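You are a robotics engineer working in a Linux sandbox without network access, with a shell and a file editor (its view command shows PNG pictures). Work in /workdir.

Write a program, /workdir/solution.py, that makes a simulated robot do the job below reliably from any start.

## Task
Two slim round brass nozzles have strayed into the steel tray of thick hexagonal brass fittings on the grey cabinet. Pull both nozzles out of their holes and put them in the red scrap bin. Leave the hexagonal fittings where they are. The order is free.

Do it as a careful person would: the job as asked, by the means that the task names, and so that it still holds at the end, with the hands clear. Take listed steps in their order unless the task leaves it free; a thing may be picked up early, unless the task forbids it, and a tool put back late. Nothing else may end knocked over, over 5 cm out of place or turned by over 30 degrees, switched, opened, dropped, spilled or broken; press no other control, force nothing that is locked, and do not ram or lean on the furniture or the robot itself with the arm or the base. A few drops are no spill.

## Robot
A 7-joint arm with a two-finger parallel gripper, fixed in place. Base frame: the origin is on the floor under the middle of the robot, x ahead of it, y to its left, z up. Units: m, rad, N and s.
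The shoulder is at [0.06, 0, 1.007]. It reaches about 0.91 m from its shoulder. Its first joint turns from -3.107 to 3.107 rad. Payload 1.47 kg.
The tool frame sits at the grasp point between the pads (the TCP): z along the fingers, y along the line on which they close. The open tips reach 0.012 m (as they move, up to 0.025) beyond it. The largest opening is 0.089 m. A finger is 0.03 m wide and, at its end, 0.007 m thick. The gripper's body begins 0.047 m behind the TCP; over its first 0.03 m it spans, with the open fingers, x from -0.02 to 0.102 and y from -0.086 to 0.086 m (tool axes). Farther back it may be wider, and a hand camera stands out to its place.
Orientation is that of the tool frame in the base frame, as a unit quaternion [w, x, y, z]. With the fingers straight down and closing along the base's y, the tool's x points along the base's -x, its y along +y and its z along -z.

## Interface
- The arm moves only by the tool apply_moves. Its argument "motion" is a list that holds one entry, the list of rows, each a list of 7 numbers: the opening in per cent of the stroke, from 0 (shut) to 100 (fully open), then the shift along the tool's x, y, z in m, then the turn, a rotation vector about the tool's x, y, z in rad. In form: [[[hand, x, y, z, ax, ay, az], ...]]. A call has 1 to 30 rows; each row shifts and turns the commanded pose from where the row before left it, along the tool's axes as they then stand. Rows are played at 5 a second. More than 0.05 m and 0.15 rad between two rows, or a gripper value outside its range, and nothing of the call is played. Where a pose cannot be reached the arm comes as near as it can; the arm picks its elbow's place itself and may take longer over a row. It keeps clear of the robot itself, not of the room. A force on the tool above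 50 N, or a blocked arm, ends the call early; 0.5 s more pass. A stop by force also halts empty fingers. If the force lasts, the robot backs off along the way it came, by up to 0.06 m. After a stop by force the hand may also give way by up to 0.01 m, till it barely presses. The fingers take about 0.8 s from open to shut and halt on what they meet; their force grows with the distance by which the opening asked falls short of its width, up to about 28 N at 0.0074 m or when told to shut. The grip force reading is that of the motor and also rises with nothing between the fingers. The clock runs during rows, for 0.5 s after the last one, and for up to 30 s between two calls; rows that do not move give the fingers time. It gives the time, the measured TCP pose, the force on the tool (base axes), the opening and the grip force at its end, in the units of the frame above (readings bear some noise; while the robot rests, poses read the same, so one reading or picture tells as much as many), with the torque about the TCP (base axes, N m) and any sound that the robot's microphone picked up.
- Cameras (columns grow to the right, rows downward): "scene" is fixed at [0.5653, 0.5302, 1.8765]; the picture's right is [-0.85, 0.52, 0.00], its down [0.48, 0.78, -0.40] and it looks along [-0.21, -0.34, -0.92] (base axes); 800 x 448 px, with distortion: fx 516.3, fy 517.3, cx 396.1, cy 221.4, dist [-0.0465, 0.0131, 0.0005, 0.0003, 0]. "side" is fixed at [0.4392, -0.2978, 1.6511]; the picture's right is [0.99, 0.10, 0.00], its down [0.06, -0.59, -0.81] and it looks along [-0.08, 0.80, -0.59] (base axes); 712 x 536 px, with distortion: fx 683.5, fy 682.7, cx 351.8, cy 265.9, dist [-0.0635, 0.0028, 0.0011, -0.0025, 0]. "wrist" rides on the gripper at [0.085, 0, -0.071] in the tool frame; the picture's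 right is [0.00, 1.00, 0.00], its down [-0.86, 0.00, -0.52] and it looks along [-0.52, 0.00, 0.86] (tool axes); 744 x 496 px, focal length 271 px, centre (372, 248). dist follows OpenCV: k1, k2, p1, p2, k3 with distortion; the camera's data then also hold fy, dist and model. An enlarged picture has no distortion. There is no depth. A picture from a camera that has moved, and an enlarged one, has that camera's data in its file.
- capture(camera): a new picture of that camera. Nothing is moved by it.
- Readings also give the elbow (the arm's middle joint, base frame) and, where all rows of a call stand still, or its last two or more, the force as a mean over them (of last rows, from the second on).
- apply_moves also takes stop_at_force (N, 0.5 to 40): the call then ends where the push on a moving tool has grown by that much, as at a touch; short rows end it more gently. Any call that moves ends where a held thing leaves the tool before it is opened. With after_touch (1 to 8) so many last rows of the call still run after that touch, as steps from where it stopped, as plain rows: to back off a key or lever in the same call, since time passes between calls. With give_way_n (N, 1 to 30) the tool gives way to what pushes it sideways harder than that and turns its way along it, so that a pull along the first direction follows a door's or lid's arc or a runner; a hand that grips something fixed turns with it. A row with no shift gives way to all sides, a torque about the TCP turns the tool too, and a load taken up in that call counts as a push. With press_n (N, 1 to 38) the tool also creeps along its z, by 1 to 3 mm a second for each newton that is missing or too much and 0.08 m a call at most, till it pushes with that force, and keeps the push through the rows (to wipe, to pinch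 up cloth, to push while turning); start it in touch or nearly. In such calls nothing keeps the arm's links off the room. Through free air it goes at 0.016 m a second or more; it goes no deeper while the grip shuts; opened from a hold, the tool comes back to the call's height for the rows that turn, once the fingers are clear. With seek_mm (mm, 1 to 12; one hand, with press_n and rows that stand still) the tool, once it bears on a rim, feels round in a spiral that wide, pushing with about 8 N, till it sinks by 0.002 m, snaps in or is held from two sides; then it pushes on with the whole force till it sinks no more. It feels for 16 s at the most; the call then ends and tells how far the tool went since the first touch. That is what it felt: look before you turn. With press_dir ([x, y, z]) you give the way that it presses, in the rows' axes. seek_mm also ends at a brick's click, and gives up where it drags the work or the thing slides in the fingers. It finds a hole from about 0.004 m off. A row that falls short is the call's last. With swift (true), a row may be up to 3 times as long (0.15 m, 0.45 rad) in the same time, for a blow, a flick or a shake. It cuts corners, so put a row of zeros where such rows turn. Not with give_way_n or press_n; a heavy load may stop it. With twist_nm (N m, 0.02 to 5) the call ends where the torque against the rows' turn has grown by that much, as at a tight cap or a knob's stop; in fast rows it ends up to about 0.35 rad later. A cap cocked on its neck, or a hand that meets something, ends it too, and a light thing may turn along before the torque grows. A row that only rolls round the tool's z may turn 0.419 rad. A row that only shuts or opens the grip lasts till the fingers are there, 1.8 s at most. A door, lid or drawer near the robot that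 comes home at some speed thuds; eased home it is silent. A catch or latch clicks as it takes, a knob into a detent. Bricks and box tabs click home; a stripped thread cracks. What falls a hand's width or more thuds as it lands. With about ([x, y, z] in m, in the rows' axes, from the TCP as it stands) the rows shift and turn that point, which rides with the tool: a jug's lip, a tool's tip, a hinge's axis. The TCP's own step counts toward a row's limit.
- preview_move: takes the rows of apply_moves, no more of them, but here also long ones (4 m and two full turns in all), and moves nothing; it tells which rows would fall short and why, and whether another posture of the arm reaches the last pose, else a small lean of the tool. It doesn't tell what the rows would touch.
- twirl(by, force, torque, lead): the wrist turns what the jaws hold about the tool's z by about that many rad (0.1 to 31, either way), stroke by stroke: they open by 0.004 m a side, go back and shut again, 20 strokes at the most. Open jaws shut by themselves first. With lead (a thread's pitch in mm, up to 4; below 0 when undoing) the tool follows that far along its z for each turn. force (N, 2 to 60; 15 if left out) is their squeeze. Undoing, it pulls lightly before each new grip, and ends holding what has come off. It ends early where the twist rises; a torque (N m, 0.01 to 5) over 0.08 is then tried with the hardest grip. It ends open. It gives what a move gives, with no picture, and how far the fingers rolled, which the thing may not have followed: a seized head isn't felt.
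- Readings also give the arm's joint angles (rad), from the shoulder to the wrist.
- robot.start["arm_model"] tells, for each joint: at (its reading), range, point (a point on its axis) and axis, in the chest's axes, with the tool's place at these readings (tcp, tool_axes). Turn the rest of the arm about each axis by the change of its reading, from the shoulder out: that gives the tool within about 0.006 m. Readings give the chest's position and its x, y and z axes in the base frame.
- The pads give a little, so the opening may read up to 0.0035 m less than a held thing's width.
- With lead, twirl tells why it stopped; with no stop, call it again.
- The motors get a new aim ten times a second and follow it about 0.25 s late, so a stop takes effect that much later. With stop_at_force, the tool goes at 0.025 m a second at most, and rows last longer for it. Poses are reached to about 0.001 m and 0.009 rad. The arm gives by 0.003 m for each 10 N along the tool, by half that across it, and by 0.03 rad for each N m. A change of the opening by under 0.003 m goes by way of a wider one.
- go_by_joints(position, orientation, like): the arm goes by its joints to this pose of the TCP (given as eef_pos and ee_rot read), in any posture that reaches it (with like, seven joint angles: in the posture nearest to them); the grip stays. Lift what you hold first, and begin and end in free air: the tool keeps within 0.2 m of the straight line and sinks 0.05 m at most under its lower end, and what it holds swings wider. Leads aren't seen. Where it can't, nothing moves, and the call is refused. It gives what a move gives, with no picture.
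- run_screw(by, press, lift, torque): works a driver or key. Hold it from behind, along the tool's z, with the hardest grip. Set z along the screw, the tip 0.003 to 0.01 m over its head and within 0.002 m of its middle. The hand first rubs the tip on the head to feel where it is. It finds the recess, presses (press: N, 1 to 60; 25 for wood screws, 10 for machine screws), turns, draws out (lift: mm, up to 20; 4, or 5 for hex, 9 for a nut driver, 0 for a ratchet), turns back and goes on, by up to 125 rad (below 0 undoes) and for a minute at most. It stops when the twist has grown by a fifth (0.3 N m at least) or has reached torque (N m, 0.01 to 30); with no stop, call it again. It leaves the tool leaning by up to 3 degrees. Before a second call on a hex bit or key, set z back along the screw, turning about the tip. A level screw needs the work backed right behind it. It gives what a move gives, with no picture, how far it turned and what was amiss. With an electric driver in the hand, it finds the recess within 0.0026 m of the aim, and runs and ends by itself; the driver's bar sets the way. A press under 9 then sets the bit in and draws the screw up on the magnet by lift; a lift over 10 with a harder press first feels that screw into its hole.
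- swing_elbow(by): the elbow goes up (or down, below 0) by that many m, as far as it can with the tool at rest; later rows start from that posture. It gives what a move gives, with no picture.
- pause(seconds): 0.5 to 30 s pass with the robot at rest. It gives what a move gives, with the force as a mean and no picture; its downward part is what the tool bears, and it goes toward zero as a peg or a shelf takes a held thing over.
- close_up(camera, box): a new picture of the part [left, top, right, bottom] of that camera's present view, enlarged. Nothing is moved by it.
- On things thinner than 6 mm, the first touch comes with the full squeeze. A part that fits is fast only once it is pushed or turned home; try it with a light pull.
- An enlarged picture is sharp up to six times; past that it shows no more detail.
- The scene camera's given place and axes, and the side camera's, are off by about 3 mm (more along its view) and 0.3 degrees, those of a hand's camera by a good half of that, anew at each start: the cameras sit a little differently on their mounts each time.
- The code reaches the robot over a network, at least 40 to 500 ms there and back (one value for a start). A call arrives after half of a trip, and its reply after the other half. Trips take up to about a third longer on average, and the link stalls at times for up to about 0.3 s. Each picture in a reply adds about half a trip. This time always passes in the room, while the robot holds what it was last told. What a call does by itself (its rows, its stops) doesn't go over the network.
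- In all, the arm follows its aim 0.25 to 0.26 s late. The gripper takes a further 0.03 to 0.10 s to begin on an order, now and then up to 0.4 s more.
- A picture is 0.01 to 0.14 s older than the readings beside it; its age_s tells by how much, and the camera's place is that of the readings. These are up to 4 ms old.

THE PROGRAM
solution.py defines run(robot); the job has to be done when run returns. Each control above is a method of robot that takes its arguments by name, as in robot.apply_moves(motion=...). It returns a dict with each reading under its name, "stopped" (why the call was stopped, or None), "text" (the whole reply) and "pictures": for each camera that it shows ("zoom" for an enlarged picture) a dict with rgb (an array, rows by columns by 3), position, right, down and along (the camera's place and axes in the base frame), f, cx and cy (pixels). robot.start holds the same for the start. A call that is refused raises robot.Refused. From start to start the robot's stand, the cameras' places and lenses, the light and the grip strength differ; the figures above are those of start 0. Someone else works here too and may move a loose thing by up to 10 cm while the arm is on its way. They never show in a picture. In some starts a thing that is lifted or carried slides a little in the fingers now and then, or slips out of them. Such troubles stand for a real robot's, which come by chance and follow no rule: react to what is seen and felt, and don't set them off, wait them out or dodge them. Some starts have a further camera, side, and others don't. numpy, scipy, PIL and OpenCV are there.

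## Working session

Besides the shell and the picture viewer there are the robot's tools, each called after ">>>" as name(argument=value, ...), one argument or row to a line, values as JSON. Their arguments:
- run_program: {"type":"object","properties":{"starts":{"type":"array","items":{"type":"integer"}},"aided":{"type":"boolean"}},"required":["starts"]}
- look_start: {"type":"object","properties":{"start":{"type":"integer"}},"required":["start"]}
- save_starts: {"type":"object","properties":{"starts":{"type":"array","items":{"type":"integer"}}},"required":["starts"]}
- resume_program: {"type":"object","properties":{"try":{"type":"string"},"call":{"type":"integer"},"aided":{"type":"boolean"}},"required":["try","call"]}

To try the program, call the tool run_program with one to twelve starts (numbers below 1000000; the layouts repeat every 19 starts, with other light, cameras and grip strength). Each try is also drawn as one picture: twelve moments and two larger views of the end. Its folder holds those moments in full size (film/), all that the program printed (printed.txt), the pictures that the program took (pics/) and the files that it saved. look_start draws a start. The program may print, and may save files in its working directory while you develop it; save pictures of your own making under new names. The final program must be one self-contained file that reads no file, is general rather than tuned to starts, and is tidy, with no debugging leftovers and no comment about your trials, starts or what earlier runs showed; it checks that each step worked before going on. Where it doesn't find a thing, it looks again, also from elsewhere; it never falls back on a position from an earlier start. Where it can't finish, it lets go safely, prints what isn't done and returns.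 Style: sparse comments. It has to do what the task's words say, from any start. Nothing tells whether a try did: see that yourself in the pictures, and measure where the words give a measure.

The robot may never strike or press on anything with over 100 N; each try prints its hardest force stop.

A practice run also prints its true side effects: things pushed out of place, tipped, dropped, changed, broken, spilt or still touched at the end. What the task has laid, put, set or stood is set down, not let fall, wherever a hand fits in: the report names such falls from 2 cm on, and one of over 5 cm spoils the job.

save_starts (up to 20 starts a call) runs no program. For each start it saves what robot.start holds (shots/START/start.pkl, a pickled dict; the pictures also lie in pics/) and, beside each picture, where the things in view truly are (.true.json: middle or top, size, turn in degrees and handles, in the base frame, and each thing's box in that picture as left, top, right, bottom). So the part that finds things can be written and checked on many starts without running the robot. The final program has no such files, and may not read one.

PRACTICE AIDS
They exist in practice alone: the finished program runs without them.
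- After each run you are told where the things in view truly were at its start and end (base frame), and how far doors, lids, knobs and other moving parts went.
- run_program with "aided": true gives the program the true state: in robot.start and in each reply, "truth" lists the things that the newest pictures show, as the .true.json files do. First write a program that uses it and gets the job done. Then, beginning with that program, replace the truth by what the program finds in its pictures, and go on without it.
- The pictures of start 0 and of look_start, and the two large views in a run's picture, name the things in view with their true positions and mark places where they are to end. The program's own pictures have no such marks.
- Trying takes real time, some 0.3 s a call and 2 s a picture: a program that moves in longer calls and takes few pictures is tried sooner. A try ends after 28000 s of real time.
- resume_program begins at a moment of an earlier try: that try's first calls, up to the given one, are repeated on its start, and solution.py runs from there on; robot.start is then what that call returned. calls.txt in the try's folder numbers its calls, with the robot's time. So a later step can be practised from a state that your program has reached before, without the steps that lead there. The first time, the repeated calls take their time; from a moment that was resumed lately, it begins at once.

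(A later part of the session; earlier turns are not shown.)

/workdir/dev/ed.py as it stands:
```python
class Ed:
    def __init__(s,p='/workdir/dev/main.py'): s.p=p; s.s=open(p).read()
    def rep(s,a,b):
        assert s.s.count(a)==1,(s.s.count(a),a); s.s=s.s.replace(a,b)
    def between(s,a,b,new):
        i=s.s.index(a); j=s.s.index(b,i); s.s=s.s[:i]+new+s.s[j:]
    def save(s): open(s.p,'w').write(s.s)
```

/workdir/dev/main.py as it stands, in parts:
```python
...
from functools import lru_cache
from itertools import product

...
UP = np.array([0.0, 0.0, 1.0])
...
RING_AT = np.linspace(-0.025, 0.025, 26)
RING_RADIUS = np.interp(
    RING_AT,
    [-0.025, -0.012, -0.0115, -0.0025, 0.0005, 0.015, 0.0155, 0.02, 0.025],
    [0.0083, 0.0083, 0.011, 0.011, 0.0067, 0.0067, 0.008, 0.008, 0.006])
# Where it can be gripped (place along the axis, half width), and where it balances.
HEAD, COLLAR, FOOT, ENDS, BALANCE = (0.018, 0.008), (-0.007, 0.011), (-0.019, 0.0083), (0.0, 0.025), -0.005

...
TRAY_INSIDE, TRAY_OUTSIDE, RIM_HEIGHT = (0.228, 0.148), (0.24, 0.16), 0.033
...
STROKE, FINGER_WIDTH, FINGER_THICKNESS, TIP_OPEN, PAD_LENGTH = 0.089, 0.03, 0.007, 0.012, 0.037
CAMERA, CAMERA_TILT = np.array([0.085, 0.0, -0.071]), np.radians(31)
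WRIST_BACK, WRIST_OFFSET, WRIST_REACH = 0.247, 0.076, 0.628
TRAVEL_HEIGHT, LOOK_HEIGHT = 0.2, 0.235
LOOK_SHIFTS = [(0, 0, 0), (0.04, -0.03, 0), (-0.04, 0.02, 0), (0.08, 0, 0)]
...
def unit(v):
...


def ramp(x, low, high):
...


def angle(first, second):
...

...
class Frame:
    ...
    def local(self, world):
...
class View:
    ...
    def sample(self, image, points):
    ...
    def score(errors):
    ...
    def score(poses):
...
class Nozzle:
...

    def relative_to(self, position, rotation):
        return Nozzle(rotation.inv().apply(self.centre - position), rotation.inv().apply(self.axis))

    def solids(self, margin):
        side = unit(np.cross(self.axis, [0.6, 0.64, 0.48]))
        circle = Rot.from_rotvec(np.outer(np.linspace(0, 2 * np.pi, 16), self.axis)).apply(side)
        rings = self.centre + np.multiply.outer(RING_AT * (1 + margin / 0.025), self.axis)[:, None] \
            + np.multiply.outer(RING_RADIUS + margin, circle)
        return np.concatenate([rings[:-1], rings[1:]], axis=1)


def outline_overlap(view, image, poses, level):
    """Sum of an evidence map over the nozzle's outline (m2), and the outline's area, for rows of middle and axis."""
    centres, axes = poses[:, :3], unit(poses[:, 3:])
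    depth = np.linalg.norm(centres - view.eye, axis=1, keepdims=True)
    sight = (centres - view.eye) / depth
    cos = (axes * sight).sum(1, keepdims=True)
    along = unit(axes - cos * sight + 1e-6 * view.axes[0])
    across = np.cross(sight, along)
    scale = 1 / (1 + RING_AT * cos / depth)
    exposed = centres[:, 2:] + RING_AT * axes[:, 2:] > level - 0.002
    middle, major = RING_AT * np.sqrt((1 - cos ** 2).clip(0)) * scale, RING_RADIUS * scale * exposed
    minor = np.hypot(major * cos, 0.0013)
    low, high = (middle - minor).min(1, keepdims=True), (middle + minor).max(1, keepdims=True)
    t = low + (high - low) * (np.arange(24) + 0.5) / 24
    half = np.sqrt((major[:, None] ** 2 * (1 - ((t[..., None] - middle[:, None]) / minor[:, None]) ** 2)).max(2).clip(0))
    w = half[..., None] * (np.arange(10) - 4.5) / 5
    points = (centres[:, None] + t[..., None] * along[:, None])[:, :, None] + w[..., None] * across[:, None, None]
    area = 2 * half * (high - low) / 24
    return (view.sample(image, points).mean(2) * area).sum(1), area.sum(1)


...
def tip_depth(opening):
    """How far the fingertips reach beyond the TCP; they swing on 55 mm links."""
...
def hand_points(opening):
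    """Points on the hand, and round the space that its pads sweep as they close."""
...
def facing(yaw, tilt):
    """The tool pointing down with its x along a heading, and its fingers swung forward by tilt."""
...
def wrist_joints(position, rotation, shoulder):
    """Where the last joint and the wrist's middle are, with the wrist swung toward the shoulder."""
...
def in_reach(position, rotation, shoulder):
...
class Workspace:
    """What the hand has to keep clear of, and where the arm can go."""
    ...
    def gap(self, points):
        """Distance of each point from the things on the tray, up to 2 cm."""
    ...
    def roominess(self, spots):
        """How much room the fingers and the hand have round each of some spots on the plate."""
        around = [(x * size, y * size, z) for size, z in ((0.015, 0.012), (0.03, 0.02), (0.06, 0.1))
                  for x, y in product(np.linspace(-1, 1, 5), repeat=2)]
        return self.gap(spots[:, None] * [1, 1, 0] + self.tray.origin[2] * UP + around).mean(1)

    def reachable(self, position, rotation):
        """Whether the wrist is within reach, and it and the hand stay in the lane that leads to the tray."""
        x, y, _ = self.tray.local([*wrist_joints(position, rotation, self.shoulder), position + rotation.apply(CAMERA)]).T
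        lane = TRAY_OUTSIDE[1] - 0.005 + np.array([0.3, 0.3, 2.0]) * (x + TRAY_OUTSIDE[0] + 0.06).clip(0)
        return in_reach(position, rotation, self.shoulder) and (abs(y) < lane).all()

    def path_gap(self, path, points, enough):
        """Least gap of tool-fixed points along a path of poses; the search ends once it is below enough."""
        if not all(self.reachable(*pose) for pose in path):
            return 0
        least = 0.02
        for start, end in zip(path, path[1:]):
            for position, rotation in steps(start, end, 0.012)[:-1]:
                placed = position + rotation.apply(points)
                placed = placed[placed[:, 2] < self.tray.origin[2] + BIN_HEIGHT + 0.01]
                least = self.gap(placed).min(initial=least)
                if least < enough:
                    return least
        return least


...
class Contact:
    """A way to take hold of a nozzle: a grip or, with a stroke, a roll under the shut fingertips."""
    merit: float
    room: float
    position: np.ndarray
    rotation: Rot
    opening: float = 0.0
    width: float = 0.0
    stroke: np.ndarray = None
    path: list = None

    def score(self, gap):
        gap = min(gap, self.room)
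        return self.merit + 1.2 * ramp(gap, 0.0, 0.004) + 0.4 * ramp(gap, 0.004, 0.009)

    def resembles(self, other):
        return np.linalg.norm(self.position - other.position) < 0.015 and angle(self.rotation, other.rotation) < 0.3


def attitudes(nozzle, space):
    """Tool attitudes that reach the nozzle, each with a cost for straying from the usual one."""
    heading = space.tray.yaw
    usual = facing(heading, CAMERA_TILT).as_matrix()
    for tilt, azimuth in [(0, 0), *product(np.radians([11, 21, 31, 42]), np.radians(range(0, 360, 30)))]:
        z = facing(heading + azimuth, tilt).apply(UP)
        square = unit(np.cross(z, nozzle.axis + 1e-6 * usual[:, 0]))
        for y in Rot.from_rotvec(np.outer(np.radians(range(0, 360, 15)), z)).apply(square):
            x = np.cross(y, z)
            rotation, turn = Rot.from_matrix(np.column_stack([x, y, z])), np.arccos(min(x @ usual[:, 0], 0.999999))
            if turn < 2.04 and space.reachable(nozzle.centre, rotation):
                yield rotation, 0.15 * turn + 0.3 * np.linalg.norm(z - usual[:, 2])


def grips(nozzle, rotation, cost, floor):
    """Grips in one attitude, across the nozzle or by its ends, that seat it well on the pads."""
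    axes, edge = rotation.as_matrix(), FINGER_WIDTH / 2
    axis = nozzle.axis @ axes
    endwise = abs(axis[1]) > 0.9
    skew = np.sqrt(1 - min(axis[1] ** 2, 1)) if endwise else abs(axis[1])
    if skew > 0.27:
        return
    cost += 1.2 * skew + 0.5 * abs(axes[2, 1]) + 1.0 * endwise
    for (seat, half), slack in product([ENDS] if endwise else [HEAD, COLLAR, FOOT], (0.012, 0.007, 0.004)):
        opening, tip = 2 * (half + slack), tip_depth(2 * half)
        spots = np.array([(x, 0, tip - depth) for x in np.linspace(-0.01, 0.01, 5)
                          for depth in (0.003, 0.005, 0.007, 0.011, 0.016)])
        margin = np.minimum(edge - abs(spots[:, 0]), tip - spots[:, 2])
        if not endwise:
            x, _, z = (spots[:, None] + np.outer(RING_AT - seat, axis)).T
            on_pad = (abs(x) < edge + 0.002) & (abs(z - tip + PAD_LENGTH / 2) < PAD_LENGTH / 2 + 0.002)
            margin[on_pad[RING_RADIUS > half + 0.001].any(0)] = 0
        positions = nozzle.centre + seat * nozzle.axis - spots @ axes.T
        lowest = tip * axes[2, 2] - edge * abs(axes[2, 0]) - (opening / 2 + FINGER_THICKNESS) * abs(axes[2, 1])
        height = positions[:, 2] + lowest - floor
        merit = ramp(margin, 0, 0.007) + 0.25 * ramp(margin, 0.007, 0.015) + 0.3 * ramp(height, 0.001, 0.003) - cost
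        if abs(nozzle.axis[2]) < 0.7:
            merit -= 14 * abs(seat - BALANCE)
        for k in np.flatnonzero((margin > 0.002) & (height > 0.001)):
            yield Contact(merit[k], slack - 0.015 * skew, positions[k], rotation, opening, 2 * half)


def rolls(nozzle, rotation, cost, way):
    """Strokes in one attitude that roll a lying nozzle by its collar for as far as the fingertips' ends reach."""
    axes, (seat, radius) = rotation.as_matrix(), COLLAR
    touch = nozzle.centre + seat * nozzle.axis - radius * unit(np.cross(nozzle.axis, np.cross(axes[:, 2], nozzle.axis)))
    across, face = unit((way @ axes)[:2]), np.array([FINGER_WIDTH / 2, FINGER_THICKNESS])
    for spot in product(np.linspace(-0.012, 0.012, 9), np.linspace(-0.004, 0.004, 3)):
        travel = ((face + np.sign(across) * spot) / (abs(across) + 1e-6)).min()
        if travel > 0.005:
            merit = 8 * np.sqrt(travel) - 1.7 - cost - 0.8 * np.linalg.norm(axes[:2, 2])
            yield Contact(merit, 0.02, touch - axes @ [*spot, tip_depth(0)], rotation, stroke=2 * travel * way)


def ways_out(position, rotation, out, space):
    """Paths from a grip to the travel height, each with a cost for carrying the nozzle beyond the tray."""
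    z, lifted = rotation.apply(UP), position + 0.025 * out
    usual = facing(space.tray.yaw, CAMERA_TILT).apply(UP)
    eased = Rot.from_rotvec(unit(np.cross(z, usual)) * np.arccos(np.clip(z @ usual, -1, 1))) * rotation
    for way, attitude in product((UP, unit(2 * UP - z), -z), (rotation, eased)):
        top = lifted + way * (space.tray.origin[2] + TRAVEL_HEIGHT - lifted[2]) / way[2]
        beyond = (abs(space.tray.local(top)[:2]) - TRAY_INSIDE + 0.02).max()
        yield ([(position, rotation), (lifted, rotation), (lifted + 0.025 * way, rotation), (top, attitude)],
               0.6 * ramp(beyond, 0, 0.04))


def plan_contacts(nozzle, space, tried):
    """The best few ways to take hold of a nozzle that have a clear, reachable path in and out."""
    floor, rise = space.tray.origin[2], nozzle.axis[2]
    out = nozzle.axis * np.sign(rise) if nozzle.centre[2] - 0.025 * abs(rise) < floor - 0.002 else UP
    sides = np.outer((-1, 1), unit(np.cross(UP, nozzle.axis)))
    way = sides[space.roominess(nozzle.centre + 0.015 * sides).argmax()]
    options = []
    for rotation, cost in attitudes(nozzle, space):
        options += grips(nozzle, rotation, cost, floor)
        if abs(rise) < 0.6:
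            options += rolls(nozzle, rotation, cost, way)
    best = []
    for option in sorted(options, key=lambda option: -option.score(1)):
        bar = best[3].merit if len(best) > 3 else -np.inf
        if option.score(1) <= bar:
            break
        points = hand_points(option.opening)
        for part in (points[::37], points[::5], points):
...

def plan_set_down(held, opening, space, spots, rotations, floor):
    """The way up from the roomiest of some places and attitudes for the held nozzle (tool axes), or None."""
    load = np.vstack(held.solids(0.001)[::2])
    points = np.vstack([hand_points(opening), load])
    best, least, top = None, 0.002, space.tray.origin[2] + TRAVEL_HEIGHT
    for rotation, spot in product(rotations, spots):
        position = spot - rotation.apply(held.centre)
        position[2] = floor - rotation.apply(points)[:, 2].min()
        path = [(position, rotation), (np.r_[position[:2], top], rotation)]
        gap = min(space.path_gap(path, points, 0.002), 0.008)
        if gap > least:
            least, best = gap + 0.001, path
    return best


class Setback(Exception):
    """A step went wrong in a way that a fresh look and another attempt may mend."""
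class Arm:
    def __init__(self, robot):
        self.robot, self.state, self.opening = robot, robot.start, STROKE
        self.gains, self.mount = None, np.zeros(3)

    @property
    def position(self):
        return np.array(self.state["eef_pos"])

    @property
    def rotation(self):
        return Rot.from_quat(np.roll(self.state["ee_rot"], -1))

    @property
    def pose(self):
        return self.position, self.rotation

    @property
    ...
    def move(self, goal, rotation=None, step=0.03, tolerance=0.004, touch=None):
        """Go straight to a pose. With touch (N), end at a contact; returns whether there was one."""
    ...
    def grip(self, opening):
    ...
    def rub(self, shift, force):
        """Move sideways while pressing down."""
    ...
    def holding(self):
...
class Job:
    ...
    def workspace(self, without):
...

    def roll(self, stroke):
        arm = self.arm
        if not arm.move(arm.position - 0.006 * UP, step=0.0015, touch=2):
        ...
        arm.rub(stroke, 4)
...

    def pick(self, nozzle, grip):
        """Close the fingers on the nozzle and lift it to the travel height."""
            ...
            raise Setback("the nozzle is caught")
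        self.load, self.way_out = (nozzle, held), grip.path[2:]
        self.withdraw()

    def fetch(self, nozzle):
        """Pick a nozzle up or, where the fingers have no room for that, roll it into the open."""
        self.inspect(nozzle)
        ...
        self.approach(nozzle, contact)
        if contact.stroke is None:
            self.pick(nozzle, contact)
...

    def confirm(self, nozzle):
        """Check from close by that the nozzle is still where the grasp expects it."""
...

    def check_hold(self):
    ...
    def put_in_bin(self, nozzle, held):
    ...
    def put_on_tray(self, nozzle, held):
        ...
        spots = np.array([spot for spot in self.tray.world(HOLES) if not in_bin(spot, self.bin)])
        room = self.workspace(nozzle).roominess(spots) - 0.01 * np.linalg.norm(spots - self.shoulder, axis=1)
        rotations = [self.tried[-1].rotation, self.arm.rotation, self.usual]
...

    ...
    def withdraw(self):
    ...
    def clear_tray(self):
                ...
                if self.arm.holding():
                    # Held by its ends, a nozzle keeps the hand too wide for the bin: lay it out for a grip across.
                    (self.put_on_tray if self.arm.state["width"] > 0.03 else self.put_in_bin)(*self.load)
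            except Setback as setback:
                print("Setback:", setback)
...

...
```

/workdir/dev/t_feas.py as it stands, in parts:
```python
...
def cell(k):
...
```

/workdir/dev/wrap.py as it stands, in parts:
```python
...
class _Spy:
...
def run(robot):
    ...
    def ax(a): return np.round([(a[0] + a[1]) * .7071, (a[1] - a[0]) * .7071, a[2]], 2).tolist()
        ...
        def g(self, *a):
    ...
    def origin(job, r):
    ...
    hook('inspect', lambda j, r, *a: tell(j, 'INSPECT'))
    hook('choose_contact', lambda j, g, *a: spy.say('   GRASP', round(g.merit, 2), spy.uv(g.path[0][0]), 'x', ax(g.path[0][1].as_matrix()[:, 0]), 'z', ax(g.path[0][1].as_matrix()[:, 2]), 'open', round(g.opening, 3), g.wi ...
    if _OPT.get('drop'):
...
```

```bash
cd /workdir/dev && cp main.py main_v2.py && python - <<'P'
from ed import Ed
e=Ed()
e.between('    def reachable(self','    def path_gap','''    def stray(self, position, rotation):
        """How far the forearm swings toward the posts that flank the way in, beyond its usual lane."""
        shoulder, wrist = self.tray.local([self.shoulder, wrist_joints(position, rotation, self.shoulder)[1]])
        return abs(np.interp(GATE_AT, [shoulder[0], wrist[0]], [shoulder[1], wrist[1]])) - GATE_LANE

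    def reachable(self, position, rotation):
        """Whether the wrist is within reach, and the arm and the hand stay in the lane that leads to the tray."""
        parts = [*wrist_joints(position, rotation, self.shoulder), position + rotation.apply(CAMERA)]
        x, y, _ = self.tray.local(parts).T
        lane = TRAY_OUTSIDE[1] - 0.005 + np.array([0.3, 0.3, 2.0]) * (x + TRAY_OUTSIDE[0] + 0.06).clip(0)
        return in_reach(position, rotation, self.shoulder) and (abs(y) < lane).all() and self.stray(position, rotation) < 0.008

''')
e.rep("TRAVEL_HEIGHT, LOOK_HEIGHT","GATE_AT, GATE_LANE = -0.367, 0.114\nTRAVEL_HEIGHT, LOOK_HEIGHT")
e.between('def attitudes(','def grips(','''def attitudes(nozzle, space):
    """Tool attitudes that reach the nozzle, each with a cost for straying from the usual one."""
    usual = facing(space.tray.yaw, CAMERA_TILT).as_matrix()
    for lean in product((-10, 0, 6, 12, 21, 31, 40), (-30, -21, -14, -7, 0, 7, 14, 21, 30)):
        z = space.tray.axes @ unit(np.r_[np.tan(np.radians(lean)), -1])
        square = unit(np.cross(z, nozzle.axis + 1e-6 * usual[:, 0]))
        for y in Rot.from_rotvec(np.outer(np.radians(range(0, 360, 15)), z)).apply(square):
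            x = np.cross(y, z)
            rotation, turn = Rot.from_matrix(np.column_stack([x, y, z])), np.arccos(np.clip(x @ usual[:, 0], -1, 1))
            if turn < 2.04 and space.reachable(nozzle.centre - 0.02 * z, rotation):
                stray = max(space.stray(nozzle.centre, rotation), 0)
                yield rotation, 0.15 * turn + 0.3 * np.linalg.norm(z - usual[:, 2]) + 25 * stray


def tip_corner(axes, opening):
    """How far the fingertips' lowest corner lies under the point between them."""
    return FINGER_WIDTH / 2 * abs(axes[2, 0]) + (opening / 2 + FINGER_THICKNESS) * abs(axes[2, 1])


''')
e.between('def grips(','def rolls(','''def grips(nozzle, rotation, cost, floor):
    """Grips across the nozzle, in one attitude, that seat it well on the pads."""
    axes, edge = rotation.as_matrix(), FINGER_WIDTH / 2
    axis = nozzle.axis @ axes
    skew = abs(axis[1])
    if skew > 0.27:
        return
    cost += 1.2 * skew + 0.5 * abs(axes[2, 1])
    for (seat, half), slack in product((HEAD, COLLAR, FOOT), (0.012, 0.007, 0.004)):
        opening, tip = 2 * (half + slack), tip_depth(2 * half)
        spots = np.array([(x, 0, tip - depth) for x in np.linspace(-0.01, 0.01, 5)
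                          for depth in (0.003, 0.005, 0.007, 0.011, 0.016)])
        x, _, z = (spots[:, None] + np.outer(RING_AT - seat, axis)).T
        on_pad = (abs(x) < edge + 0.002) & (abs(z - tip + PAD_LENGTH / 2) < PAD_LENGTH / 2 + 0.002)
        margin = np.minimum(edge - abs(spots[:, 0]), tip - spots[:, 2]) * ~on_pad[RING_RADIUS > half + 0.001].any(0)
        positions = nozzle.centre + seat * nozzle.axis - spots @ axes.T
        height = positions[:, 2] + tip * axes[2, 2] - tip_corner(axes, opening) - floor
        merit = ramp(margin, 0, 0.007) + 0.25 * ramp(margin, 0.007, 0.015) + 0.3 * ramp(height, 0.001, 0.003) - cost
        if abs(nozzle.axis[2]) < 0.7:
            merit -= 14 * abs(seat - BALANCE)
        for k in np.flatnonzero((margin > 0.002) & (height > 0.001)):
            yield Contact(merit[k], slack - 0.015 * skew, positions[k], rotation, opening, 2 * half)


def pinches(nozzle, rotation, cost, floor, stroke):
    """Holds in one attitude, askew or by the very tips, that are just good enough to draw the nozzle aside."""
    axes, edge = rotation.as_matrix(), FINGER_WIDTH / 2
    x, y, z = ((nozzle.surface - nozzle.centre) @ axes).T
    for middle, slack in product(np.linspace(-0.025, 0.025, 11), (0.006, 0.003)):
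        near, on_pad = abs(x - middle) < edge + 0.002, abs(x - middle) < edge - 0.003
        if on_pad.mean() < 0.25:
            continue
        opening = np.ceil((np.ptp(y[near]) / 2 + slack) / 0.002) * 0.004
        between = nozzle.centre + axes @ [middle, (y[near].min() + y[near].max()) / 2, 0]
        depth = min((floor + 0.001 + tip_corner(axes, opening) - between[2]) / axes[2, 2], z[on_pad].max())
        reached = on_pad & (z < depth)
        missed = np.ptp(y[on_pad]) - np.ptp(y[reached]) if reached.any() else 1
        if missed < 0.0015:
            merit = -0.2 - cost - 400 * missed - 15 * abs(middle)
            width = np.ptp(y[on_pad])
            yield Contact(merit, slack, between + axes[:, 2] * (depth - tip_depth(width)), rotation, opening, width, stroke)


''')
e.between('def rolls(','def ways_out(','''def rolls(nozzle, rotation, cost, way):
    """Strokes in one attitude that roll a lying nozzle by its collar for as far as the fingertips' ends reach."""
    axes, (seat, radius) = rotation.as_matrix(), COLLAR
    touch = nozzle.centre + seat * nozzle.axis - radius * unit(np.cross(nozzle.axis, np.cross(axes[:, 2], nozzle.axis)))
    across, face = unit((way @ axes)[:2]), np.array([FINGER_WIDTH / 2, FINGER_THICKNESS])
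    for spot in product(np.linspace(-0.01, 0.01, 9), np.linspace(-0.003, 0.003, 3)):
        travel = ((face + np.sign(across) * spot) / (abs(across) + 1e-6)).min() - 0.001
        if travel > 0.003:
            merit = 8 * np.sqrt(travel) - 1.8 - cost - 2 * abs(axes[:, 2] @ way)
            yield Contact(merit, 0.004, touch - axes @ [*spot, tip_depth(0)], rotation, stroke=2 * travel * way)


def way_to_room(nozzle, space):
    """A short shift, a little above the plate, that takes the nozzle to where there is more room."""
    angles = np.radians(range(0, 360, 20))
    shifts = np.column_stack([0.04 * np.cos(angles), 0.04 * np.sin(angles), 0 * angles])
    swept = nozzle.surface[::3] + np.multiply.outer(shifts, (0.25, 0.5, 1)).transpose(0, 2, 1)[:, :, None] + 0.008 * UP
    clear = space.gap(swept).min((1, 2)).clip(None, 0.002)
    return shifts[(space.roominess(nozzle.centre + shifts) + 3 * clear).argmax()]


''')
e.rep('''        return self.gap(spots[:, None] * [1, 1, 0] + self.tray.origin[2] * UP + around).mean(1)''',
'''        room = self.gap(spots[:, None] * [1, 1, 0] + self.tray.origin[2] * UP + around).mean(1)
        return room - 0.01 * np.linalg.norm(spots - self.shoulder, axis=1)''')
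e.rep('''self.workspace(nozzle).roominess(spots) - 0.01 * np.linalg.norm(spots - self.shoulder, axis=1)''','self.workspace(nozzle).roominess(spots)')
e.rep('''    options = []
    for rotation, cost in attitudes(nozzle, space):
        options += grips(nozzle, rotation, cost, floor)
''','''    options, shift = [], way_to_room(nozzle, space)
    for rotation, cost in attitudes(nozzle, space):
        options += [*grips(nozzle, rotation, cost, floor), *pinches(nozzle, rotation, cost, floor, shift)]
''')
e.rep('''    def relative_to(self''','''    @property
    def surface(self):
        return self.rings(0).reshape(-1, 3)

    def relative_to(self''')
e.rep('''    def solids(self, margin):
''','''    def rings(self, margin):
''')
e.between('        rings = self.centre + np.multiply.outer','def outline_overlap','''        middles = self.centre + np.multiply.outer(RING_AT * (1 + margin / 0.025), self.axis)
        return middles[:, None] + np.multiply.outer(RING_RADIUS + margin, circle)

    def solids(self, margin):
        rings = self.rings(margin)
        return np.concatenate([rings[:-1], rings[1:]], axis=1)


''')
e.rep("HEAD, COLLAR, FOOT, ENDS, BALANCE = (0.018, 0.008), (-0.007, 0.011), (-0.019, 0.0083), (0.0, 0.025), -0.005","HEAD, COLLAR, FOOT, BALANCE = (0.018, 0.008), (-0.007, 0.011), (-0.019, 0.0083), -0.005")
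e.save()
P
cat > t_feas2.py <<'P'
from t_feas import *
rng=np.random.default_rng(int(sys.argv[1])); K=[]
for i in range(int(sys.argv[2])):
    k=[0,1,2,2,3][i%5]; F,tray,b,fit,sh=cell(k); space=Workspace(tray,b,fit,[],sh)
    while True:
        zone=rng.choice(['wall','wall','rim','fit','front']) if len(sys.argv)<4 else sys.argv[3]
        n=sample(rng,F,space,False); u,v,_=F.local(n.centre)
        if {'wall':v<-.06,'rim':v>.015,'fit':u>.14,'front':u<-.04}[zone] and (zone not in('wall','rim') or rng.random()<abs((n.axis@F.axes)[0])**4): break
    t=time.time(); G=plan_contacts(n,space,[]); g=G[0] if G else None
    kind='NONE' if not g else 'grip' if g.stroke is None else 'pinch' if g.opening else 'roll'; K.append(kind)
    print(k,F.local(n.centre)[:2],(n.axis@F.axes)[:2].round(2),'%.0fs'%(time.time()-t),kind,*([round(g.merit,2),'w%.3f o%.3f'%(g.width,g.opening),'z',(g.rotation.apply(UP)@F.axes)[:2].round(2),'' if g.stroke is None else (g.stroke@F.axes)[:2]] if g else []),flush=True)
print({k:K.count(k) for k in set(K)})
P
(OMP_NUM_THREADS=1 timeout 550 python t_feas2.py 0 25 > f0.txt 2>&1 &) ; OMP_NUM_THREADS=1 timeout 550 python t_feas2.py 1 25 > f1.txt; sleep 25; cat f0.txt f1.txt
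```

```text
0 [ 0.16 -0.05] [ 0.09 -0.99] 11s pinch 0.22 w0.021 o0.028 z [ 0.5  -0.21] [-0.036  0.017]
1 [0.169 0.025] [0.98 0.15] 7s roll -0.07 w0.000 o0.000 z [0.64 0.09] [ 0.002 -0.012]
2 [ 0.057 -0.077] [-0.99 -0.06] 23s roll -0.94 w0.000 o0.000 z [ 0.1  -0.24] [-0.     0.008]
2 [ 0.078 -0.084] [-0.92 -0.38] 19s roll -1.41 w0.000 o0.000 z [ 0.62 -0.28] [-0.003  0.008]
3 [ 0.041 -0.081] [-0.96 -0.27] 11s pinch 0.21 w0.029 o0.044 z [-0.   -0.36] [-0.017  0.036]
0 [ 0.139 -0.064] [ 0.99 -0.01] 13s grip 0.73 w0.017 o0.025 z [-0.   -0.36] 
1 [ 0.149 -0.053] [ 0.71 -0.69] 3s grip 1.73 w0.017 o0.041 z [ 0.49 -0.31] 
2 [ 0.026 -0.067] [-0.55  0.83] 6s grip 0.96 w0.016 o0.040 z [ 0.   -0.12] 
2 [-0.027 -0.073] [0.53 0.84] 13s grip 0.1 w0.016 o0.030 z [-0.   -0.12] 
3 [ 0.036 -0.063] [-0.63  0.76] 8s grip 0.95 w0.016 o0.040 z [ 0.   -0.12] 
0 [0.153 0.009] [0.81 0.57] 3s grip 2.16 w0.017 o0.041 z [0.1  0.12] 
1 [ 0.055 -0.076] [0.81 0.58] 8s pinch 0.1 w0.020 o0.040 z [-0.   -0.24] [-0.017  0.036]
2 [ 0.159 -0.041] [ 0.44 -0.89] 2s grip 0.48 w0.017 o0.031 z [ 0.36 -0.  ] 
2 [-0.041  0.01 ] [0.38 0.92] 5s roll 0.08 w0.000 o0.000 z [0.1  0.24] [ 0.024 -0.01 ]
3 [ 0.023 -0.074] [-0.94 -0.32] 11s pinch 0.4 w0.052 o0.064 z [-0.   -0.36] [-0.017  0.036]
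0 [ 0.018 -0.064] [0.61 0.79] 7s grip 1.34 w0.016 o0.040 z [-0.17 -0.24] 
1 [ 0.075 -0.068] [-0.91 -0.41] 5s grip 1.23 w0.017 o0.025 z [ 0.19 -0.35] 
2 [ 0.11  -0.075] [0.82 0.55] 12s roll -1.48 w0.000 o0.000 z [ 0.62 -0.28] [-0.006  0.009]
2 [ 0.124 -0.069] [ 0.9  -0.43] 12s roll -0.29 w0.000 o0.000 z [ 0.35 -0.23] [0.006 0.012]
3 [ 0.023 -0.077] [0.89 0.44] 13s pinch 0.23 w0.023 o0.048 z [ 0.   -0.24] [-0.017  0.036]
0 [-0.041 -0.032] [-0.42  0.9 ] 7s grip 1.28 w0.017 o0.025 z [-0.17 -0.24] 
1 [ 0.141 -0.046] [-0.34 -0.93] 5s grip 1.44 w0.017 o0.025 z [0.36 0.11] 
2 [ 0.015 -0.087] [-0.99  0.11] 20s roll -1.17 w0.000 o0.000 z [-0.   -0.24] [0.002 0.018]
2 [ 0.156 -0.027] [-0.28 -0.95] 4s pinch 0.47 w0.052 o0.060 z [ 0.36 -0.11] [-0.04   0.003]
3 [ 0.143 -0.023] [-0.99  0.04] 4s grip 2.21 w0.022 o0.036 z [0.21 0.  ] 
{'grip': 12, 'pinch': 6, 'roll': 7}
0 [0.109 0.017] [-0.98 -0.13] 8s pinch 0.69 w0.052 o0.064 z [ 0.21 -0.  ] [-0.023 -0.033]
1 [0.053 0.025] [0.98 0.16] 7s pinch 0.58 w0.044 o0.064 z [ 0.1 -0. ] [-0.01  -0.039]
2 [ 0.141 -0.069] [ 0.26 -0.96] 5s pinch 0.11 w0.023 o0.032 z [ 0.36 -0.11] [-0.028  0.028]
2 [ 0.024 -0.07 ] [-0.99 -0.07] 26s roll -0.76 w0.000 o0.000 z [ 0.35 -0.23] [-0.001  0.01 ]
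3 [ 0.155 -0.012] [-0.06 -0.99] 4s pinch 0.7 w0.019 o0.036 z [ 0.5  -0.21] [-0.039 -0.01 ]
0 [0.063 0.02 ] [ 0.98 -0.14] 6s pinch 0.66 w0.052 o0.064 z [ 0.1 -0. ] [-0.023 -0.033]
1 [-0.001 -0.07 ] [-0.98  0.13] 20s roll -0.25 w0.000 o0.000 z [-0.   -0.24] [0.006 0.048]
2 [0.033 0.026] [-0.98  0.15] 5s pinch -0.06 w0.052 o0.060 z [0.21 0.12] [-0.01  -0.039]
2 [ 0.001 -0.083] [-0.99  0.09] 17s roll -1.01 w0.000 o0.000 z [-0.   -0.24] [0.001 0.013]
3 [ 0.148 -0.007] [-0.54  0.84] 4s pinch 0.96 w0.031 o0.048 z [0.36 0.  ] [-0.039 -0.01 ]
0 [ 0.05  -0.088] [ 0.99 -0.11] 20s roll -0.85 w0.000 o0.000 z [ 0.1  -0.36] [0.003 0.023]
1 [ 0.024 -0.07 ] [ 0.98 -0.14] 16s roll -0.25 w0.000 o0.000 z [ 0.   -0.24] [0.007 0.048]
2 [-0.007  0.02 ] [0.98 0.13] 6s roll 0.09 w0.000 o0.000 z [0.64 0.09] [ 0.003 -0.021]
2 [-0.04  -0.049] [-0.41 -0.9 ] 5s grip 1.68 w0.017 o0.025 z [0. 0.] 
3 [-0.022 -0.081] [-0.97  0.21] 16s roll -0.41 w0.000 o0.000 z [ 0.49 -0.31] [0.005 0.023]
0 [ 0.142 -0.083] [0.93 0.34] 21s roll -0.81 w0.000 o0.000 z [ 0.1  -0.36] [-0.009  0.024]
1 [ 0.103 -0.075] [-0.48 -0.87] 7s grip 1.3 w0.017 o0.031 z [ 0.2  -0.24] 
2 [ 0.15  -0.066] [-0.25  0.96] 6s pinch -0.07 w0.020 o0.032 z [ 0.36 -0.11] [-0.028  0.028]
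2 [-0.029 -0.061] [ 0.72 -0.68] 20s roll -0.26 w0.000 o0.000 z [ 0.1  -0.12] [0.009 0.009]
3 [ 0.014 -0.074] [0.7 0.7] 9s grip 0.86 w0.016 o0.040 z [-0.16 -0.35] 
0 [ 0.025 -0.075] [ 0.99 -0.12] 13s pinch 0.27 w0.050 o0.064 z [-0.17 -0.24] [-0.017  0.036]
1 [ 0.135 -0.075] [ 0.99 -0.03] 11s roll -0.55 w0.000 o0.000 z [ 0.49 -0.31] [0.001 0.025]
2 [-0.028 -0.08 ] [ 0.94 -0.32] 8s roll -0.07 w0.000 o0.000 z [ 0.5  -0.21] [0.009 0.028]
2 [ 0.143 -0.058] [0.91 0.39] 11s roll -0.85 w0.000 o0.000 z [ 0.36 -0.11] [-0.004  0.008]
3 [0.167 0.019] [0.94 0.32] 2s grip 0.81 w0.017 o0.025 z [0.62 0.28] 
{'roll': 12, 'grip': 4, 'pinch': 9}
```

```bash
cd /workdir/dev && python - <<'P'
from ed import Ed
e=Ed()
e.between('def way_to_room(','def ways_out(','''def shifts_to_room(nozzle, space):
    """Short shifts, a little above the plate, that take the nozzle to where there is more room; the best first."""
    shifts = np.array([[length * np.cos(a), length * np.sin(a), DRAW_HEIGHT]
                       for length in (0.04, 0.028, 0.018) for a in np.radians(range(0, 360, 20))])
    swept = np.array([nozzle.surface[::3] + shifts[:, None] * [t, t, 1] for t in (0.25, 0.5, 1)])
    clear = space.gap(swept).min((0, 2)).clip(None, 0.002)
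    room = space.roominess(nozzle.centre + shifts) + 3 * (clear - clear.max())
    gain = room - space.roominess(nozzle.centre[None])
    return [shifts[k] for k in np.argsort(-gain) if gain[k] > 0.4 * gain.max()]


''')
e.rep("def pinches(nozzle, rotation, cost, floor, stroke):","def pinches(nozzle, rotation, cost, floor, shifts):")
e.rep("rotation, opening, width, stroke)","rotation, opening, width, shifts)")
e.rep("rotation, stroke=2 * travel * way)","rotation, shifts=[2 * travel * way])")
e.rep("    stroke: np.ndarray = None\n","    shifts: list = None\n")
e.rep('"""A way to take hold of a nozzle: a grip or, with a stroke, a roll under the shut fingertips."""','"""A way to take hold of a nozzle: to lift it out or, with shifts, only to move it aside."""')
e.rep("TRAVEL_HEIGHT, LOOK_HEIGHT = 0.2, 0.235","TRAVEL_HEIGHT, LOOK_HEIGHT, DRAW_HEIGHT = 0.2, 0.235, 0.007")
e.between('def plan_contacts(','def plan_set_down(','''def with_path(option, out, space, bar):
    """The option with its best clear path and its final merit, or None if that does not exceed the bar."""
    points, seat = hand_points(option.opening), (option.position, option.rotation)
    for part in (points[::37], points[::5], points):
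        option.room = min(option.room, space.gap(option.position + option.rotation.apply(part)).min())
        if option.room < 0.001 or option.score(1) <= bar:
            return None
    if option.shifts is not None:
        clear = (shift for shift in option.shifts
                 if space.path_gap([(option.position + shift, option.rotation), seat], points, 0.001) >= 0.001)
        option.shifts = list(islice(clear, 1))
        if not option.shifts:
            return None
    best = None
    for path, cost in ways_out(*seat, out, space):
        if option.score(1) - cost > bar + 0.02:
            gap = space.path_gap(path, points, 0.001)
            if gap >= 0.001 and option.score(gap) - cost > bar:
                bar = option.score(gap) - cost
                best = replace(option, merit=bar, path=path)
    return best


def plan_contacts(nozzle, space, tried):
    """The best few ways to take hold of a nozzle: grips, and only for want of a good one, pinches and rolls."""
    floor, rise = space.tray.origin[2], nozzle.axis[2]
    out = nozzle.axis * np.sign(rise) if nozzle.centre[2] - 0.025 * abs(rise) < floor - 0.002 else UP
    sides = np.outer((-1, 1), unit(np.cross(UP, nozzle.axis)))
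    way = sides[space.roominess(nozzle.centre + 0.015 * sides).argmax()]
    stances, best = list(attitudes(nozzle, space)), []
    for kind, detail in ((grips, [floor]), (pinches, [floor, shifts_to_room(nozzle, space)]), (rolls, [way])):
        options = [option for stance in stances for option in kind(nozzle, *stance, *detail)]
        for option in options:
            option.merit -= 0.5 * sum(option.resembles(old) for old in tried)
        for option in sorted(options, key=lambda option: -option.score(1)):
            bar = best[2].merit if len(best) > 2 else -np.inf
            if option.score(1) <= bar:
                break
            found = with_path(option, out, space, bar)
            if found:
                best = sorted(best + [found], key=lambda contact: -contact.merit)
        if abs(rise) > 0.7 or best and best[0].merit > 1:
            break
    return best


''')
e.rep("from itertools import product","from itertools import islice, product")
e.rep('''    def resembles(self, other):
        return np.linalg.norm(self.position - other.position) < 0.015 and angle(self.rotation, other.rotation) < 0.3''',
'''    def resembles(self, other):
        near = abs(self.position - other.position).max() < 0.012 and (self.opening > 0) == (other.opening > 0)
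        return near and angle(self.rotation, other.rotation) < 0.3''')
e.between('    def roll(self, stroke):','    def pick(self','''    def roll(self, shift):
        """Roll the nozzle aside under the shut fingertips."""
        arm = self.arm
        if not arm.move(arm.position - 0.006 * UP, step=0.0015, touch=2):
            raise Setback("the fingertips did not meet the nozzle")
        arm.rub(shift, 4)
        arm.move(arm.position + 0.015 * UP)

    def draw(self, pinch):
        """Pinch the nozzle, draw it aside just above the plate and put it down again."""
        arm, shift = self.arm, pinch.shifts[0]
        arm.grip(0)
        start = arm.position
        if arm.holding() and not arm.move(start + shift * UP, step=0.004, touch=8):
            arm.move(start + shift, step=0.005, touch=6)
            arm.move(arm.position - shift * UP, step=0.002, touch=2)
        arm.grip(pinch.opening)
        arm.move(arm.position + 0.025 * UP, step=0.005, touch=8)
        self.way_out.pop(0)

''')
e.between('        if contact.stroke is None:','    def confirm(','''        if contact.shifts is None:
            self.pick(nozzle, contact)
        elif contact.opening:
            self.draw(contact)
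        else:
            self.roll(contact.shifts[0])
        self.withdraw()

''')
e.rep('''        self.load, self.way_out = (nozzle, held), grip.path[2:]
        self.withdraw()
''','''        self.load, self.way_out = (nozzle, held), grip.path[2:]
        self.withdraw()
        self.check_hold()
''')
e.rep('"""Pick a nozzle up or, where the fingers have no room for that, roll it into the open."""','"""Pick a nozzle up or, where the fingers have no room for that, move it into the open."""')
e.between('                    # Held by its ends','            except Setback as setback','''                    self.put_in_bin(*self.load)
''')
e.save()
w=Ed('/workdir/dev/wrap.py')
w.rep("'' if g.stroke is None else 'ROLL %s' % np.round(np.array(ax(100 * g.stroke)) / 100, 3)","'' if g.shifts is None else ('PINCH' if g.opening else 'ROLL') + ' %s' % np.round(np.array(ax(100 * g.shifts[0])) / 100, 3)")
w.rep("round(g.opening, 3), g.width,","round(g.opening, 3), round(g.width, 4),")
w.save()
P
sed -i 's/g.stroke is None/g.shifts is None/g; s/g.stroke@/g.shifts[0]@/' t_feas2.py
(OMP_NUM_THREADS=1 timeout 570 python t_feas2.py 0 25 > f0.txt 2>&1 &) ; OMP_NUM_THREADS=1 timeout 570 python t_feas2.py 1 25 > f1.txt;  cat f0.txt f1.txt | grep -v ' grip '
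```

```text
0 [ 0.16 -0.05] [ 0.09 -0.99] 8s pinch 0.22 w0.021 o0.028 z [ 0.5  -0.21] [-0.036  0.017]
1 [0.169 0.025] [0.98 0.15] 4s roll -0.07 w0.000 o0.000 z [0.64 0.09] [ 0.002 -0.012]
2 [ 0.057 -0.077] [-0.99 -0.06] 7s pinch 0.47 w0.050 o0.064 z [ 0.1  -0.12] [-0.016  0.008]
2 [ 0.078 -0.084] [-0.92 -0.38] 17s roll -1.41 w0.000 o0.000 z [ 0.62 -0.28] [-0.003  0.008]
3 [ 0.041 -0.081] [-0.96 -0.27] 9s pinch 0.72 w0.052 o0.064 z [ 0.1  -0.24] [-0.016  0.008]
2 [-0.027 -0.073] [0.53 0.84] 7s pinch 0.45 w0.031 o0.048 z [-0.17 -0.12] [0.017 0.005]
1 [ 0.055 -0.076] [0.81 0.58] 8s pinch 0.62 w0.050 o0.064 z [ 0.1  -0.36] [0.01  0.015]
2 [-0.041  0.01 ] [0.38 0.92] 7s roll 0.08 w0.000 o0.000 z [0.1  0.24] [ 0.024 -0.01 ]
3 [ 0.023 -0.074] [-0.94 -0.32] 8s pinch 0.77 w0.052 o0.064 z [ 0.   -0.24] [-0.016  0.008]
2 [ 0.11  -0.075] [0.82 0.55] 11s roll -1.08 w0.000 o0.000 z [ 0.51 -0.1 ] [-0.006  0.008]
2 [ 0.124 -0.069] [ 0.9  -0.43] 6s pinch -0.24 w0.029 o0.040 z [ 0.35 -0.23] [-0.016  0.008]
3 [ 0.023 -0.077] [0.89 0.44] 7s pinch 0.68 w0.050 o0.064 z [ 0.1  -0.24] [-0.016  0.008]
2 [ 0.015 -0.087] [-0.99  0.11] 16s roll -0.88 w0.000 o0.000 z [ 0.2  -0.24] [0.001 0.008]
2 [ 0.156 -0.027] [-0.28 -0.95] 3s pinch 0.47 w0.052 o0.060 z [ 0.36 -0.11] [-0.04   0.003]
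{'pinch': 9, 'grip': 11, 'roll': 5}
0 [0.109 0.017] [-0.98 -0.13] 6s pinch 0.7 w0.052 o0.064 z [-0.    0.24] [-0.023 -0.016]
1 [0.053 0.025] [0.98 0.16] 5s pinch 0.58 w0.044 o0.064 z [ 0.1 -0. ] [-0.01  -0.039]
2 [ 0.141 -0.069] [ 0.26 -0.96] 2s pinch 0.69 w0.029 o0.048 z [ 0.35 -0.23] [-0.04   0.003]
2 [ 0.024 -0.07 ] [-0.99 -0.07] 7s pinch 0.61 w0.051 o0.064 z [ 0.   -0.24] [-0.016  0.008]
3 [ 0.155 -0.012] [-0.06 -0.99] 4s pinch 0.85 w0.052 o0.064 z [0.36 0.  ] [-0.04   0.003]
0 [0.063 0.02 ] [ 0.98 -0.14] 6s pinch 0.66 w0.052 o0.064 z [ 0.1 -0. ] [-0.023 -0.033]
1 [-0.001 -0.07 ] [-0.98  0.13] 11s pinch 0.51 w0.050 o0.064 z [ 0.1  -0.24] [0.016 0.023]
2 [0.033 0.026] [-0.98  0.15] 4s pinch 0.55 w0.043 o0.064 z [0.1  0.12] [-0.023 -0.033]
2 [ 0.001 -0.083] [-0.99  0.09] 19s pinch -0.27 w0.051 o0.064 z [ 0.2  -0.24] [0.015 0.01 ]
3 [ 0.148 -0.007] [-0.54  0.84] 3s pinch 0.96 w0.031 o0.048 z [0.36 0.  ] [-0.039 -0.01 ]
0 [ 0.05  -0.088] [ 0.99 -0.11] 20s roll -0.69 w0.000 o0.000 z [ 0.5  -0.21] [0.001 0.008]
1 [ 0.024 -0.07 ] [ 0.98 -0.14] 11s pinch 0.68 w0.050 o0.064 z [-0.16 -0.35] [-0.016  0.008]
2 [-0.007  0.02 ] [0.98 0.13] 4s pinch 0.64 w0.052 o0.064 z [0.   0.24] [ 0.002 -0.018]
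3 [-0.022 -0.081] [-0.97  0.21] 14s roll -0.41 w0.000 o0.000 z [ 0.49 -0.31] [0.005 0.023]
0 [ 0.142 -0.083] [0.93 0.34] 14s roll -0.81 w0.000 o0.000 z [ 0.1  -0.36] [-0.009  0.024]
2 [ 0.15  -0.066] [-0.25  0.96] 2s pinch 0.33 w0.023 o0.032 z [ 0.36 -0.11] [-0.025  0.012]
2 [-0.029 -0.061] [ 0.72 -0.68] 11s pinch -0.06 w0.033 o0.044 z [-0.17 -0.24] [0.027 0.007]
0 [ 0.025 -0.075] [ 0.99 -0.12] 6s pinch 0.66 w0.052 o0.064 z [ 0.1  -0.24] [-0.016  0.008]
1 [ 0.135 -0.075] [ 0.99 -0.03] 10s roll -0.55 w0.000 o0.000 z [ 0.49 -0.31] [0.001 0.025]
2 [-0.028 -0.08 ] [ 0.94 -0.32] 8s roll -0.07 w0.000 o0.000 z [ 0.5  -0.21] [0.009 0.028]
2 [ 0.143 -0.058] [0.91 0.39] 5s pinch 0.14 w0.021 o0.028 z [ 0.5  -0.21] [-0.025  0.012]
{'pinch': 16, 'grip': 4, 'roll': 5}
```

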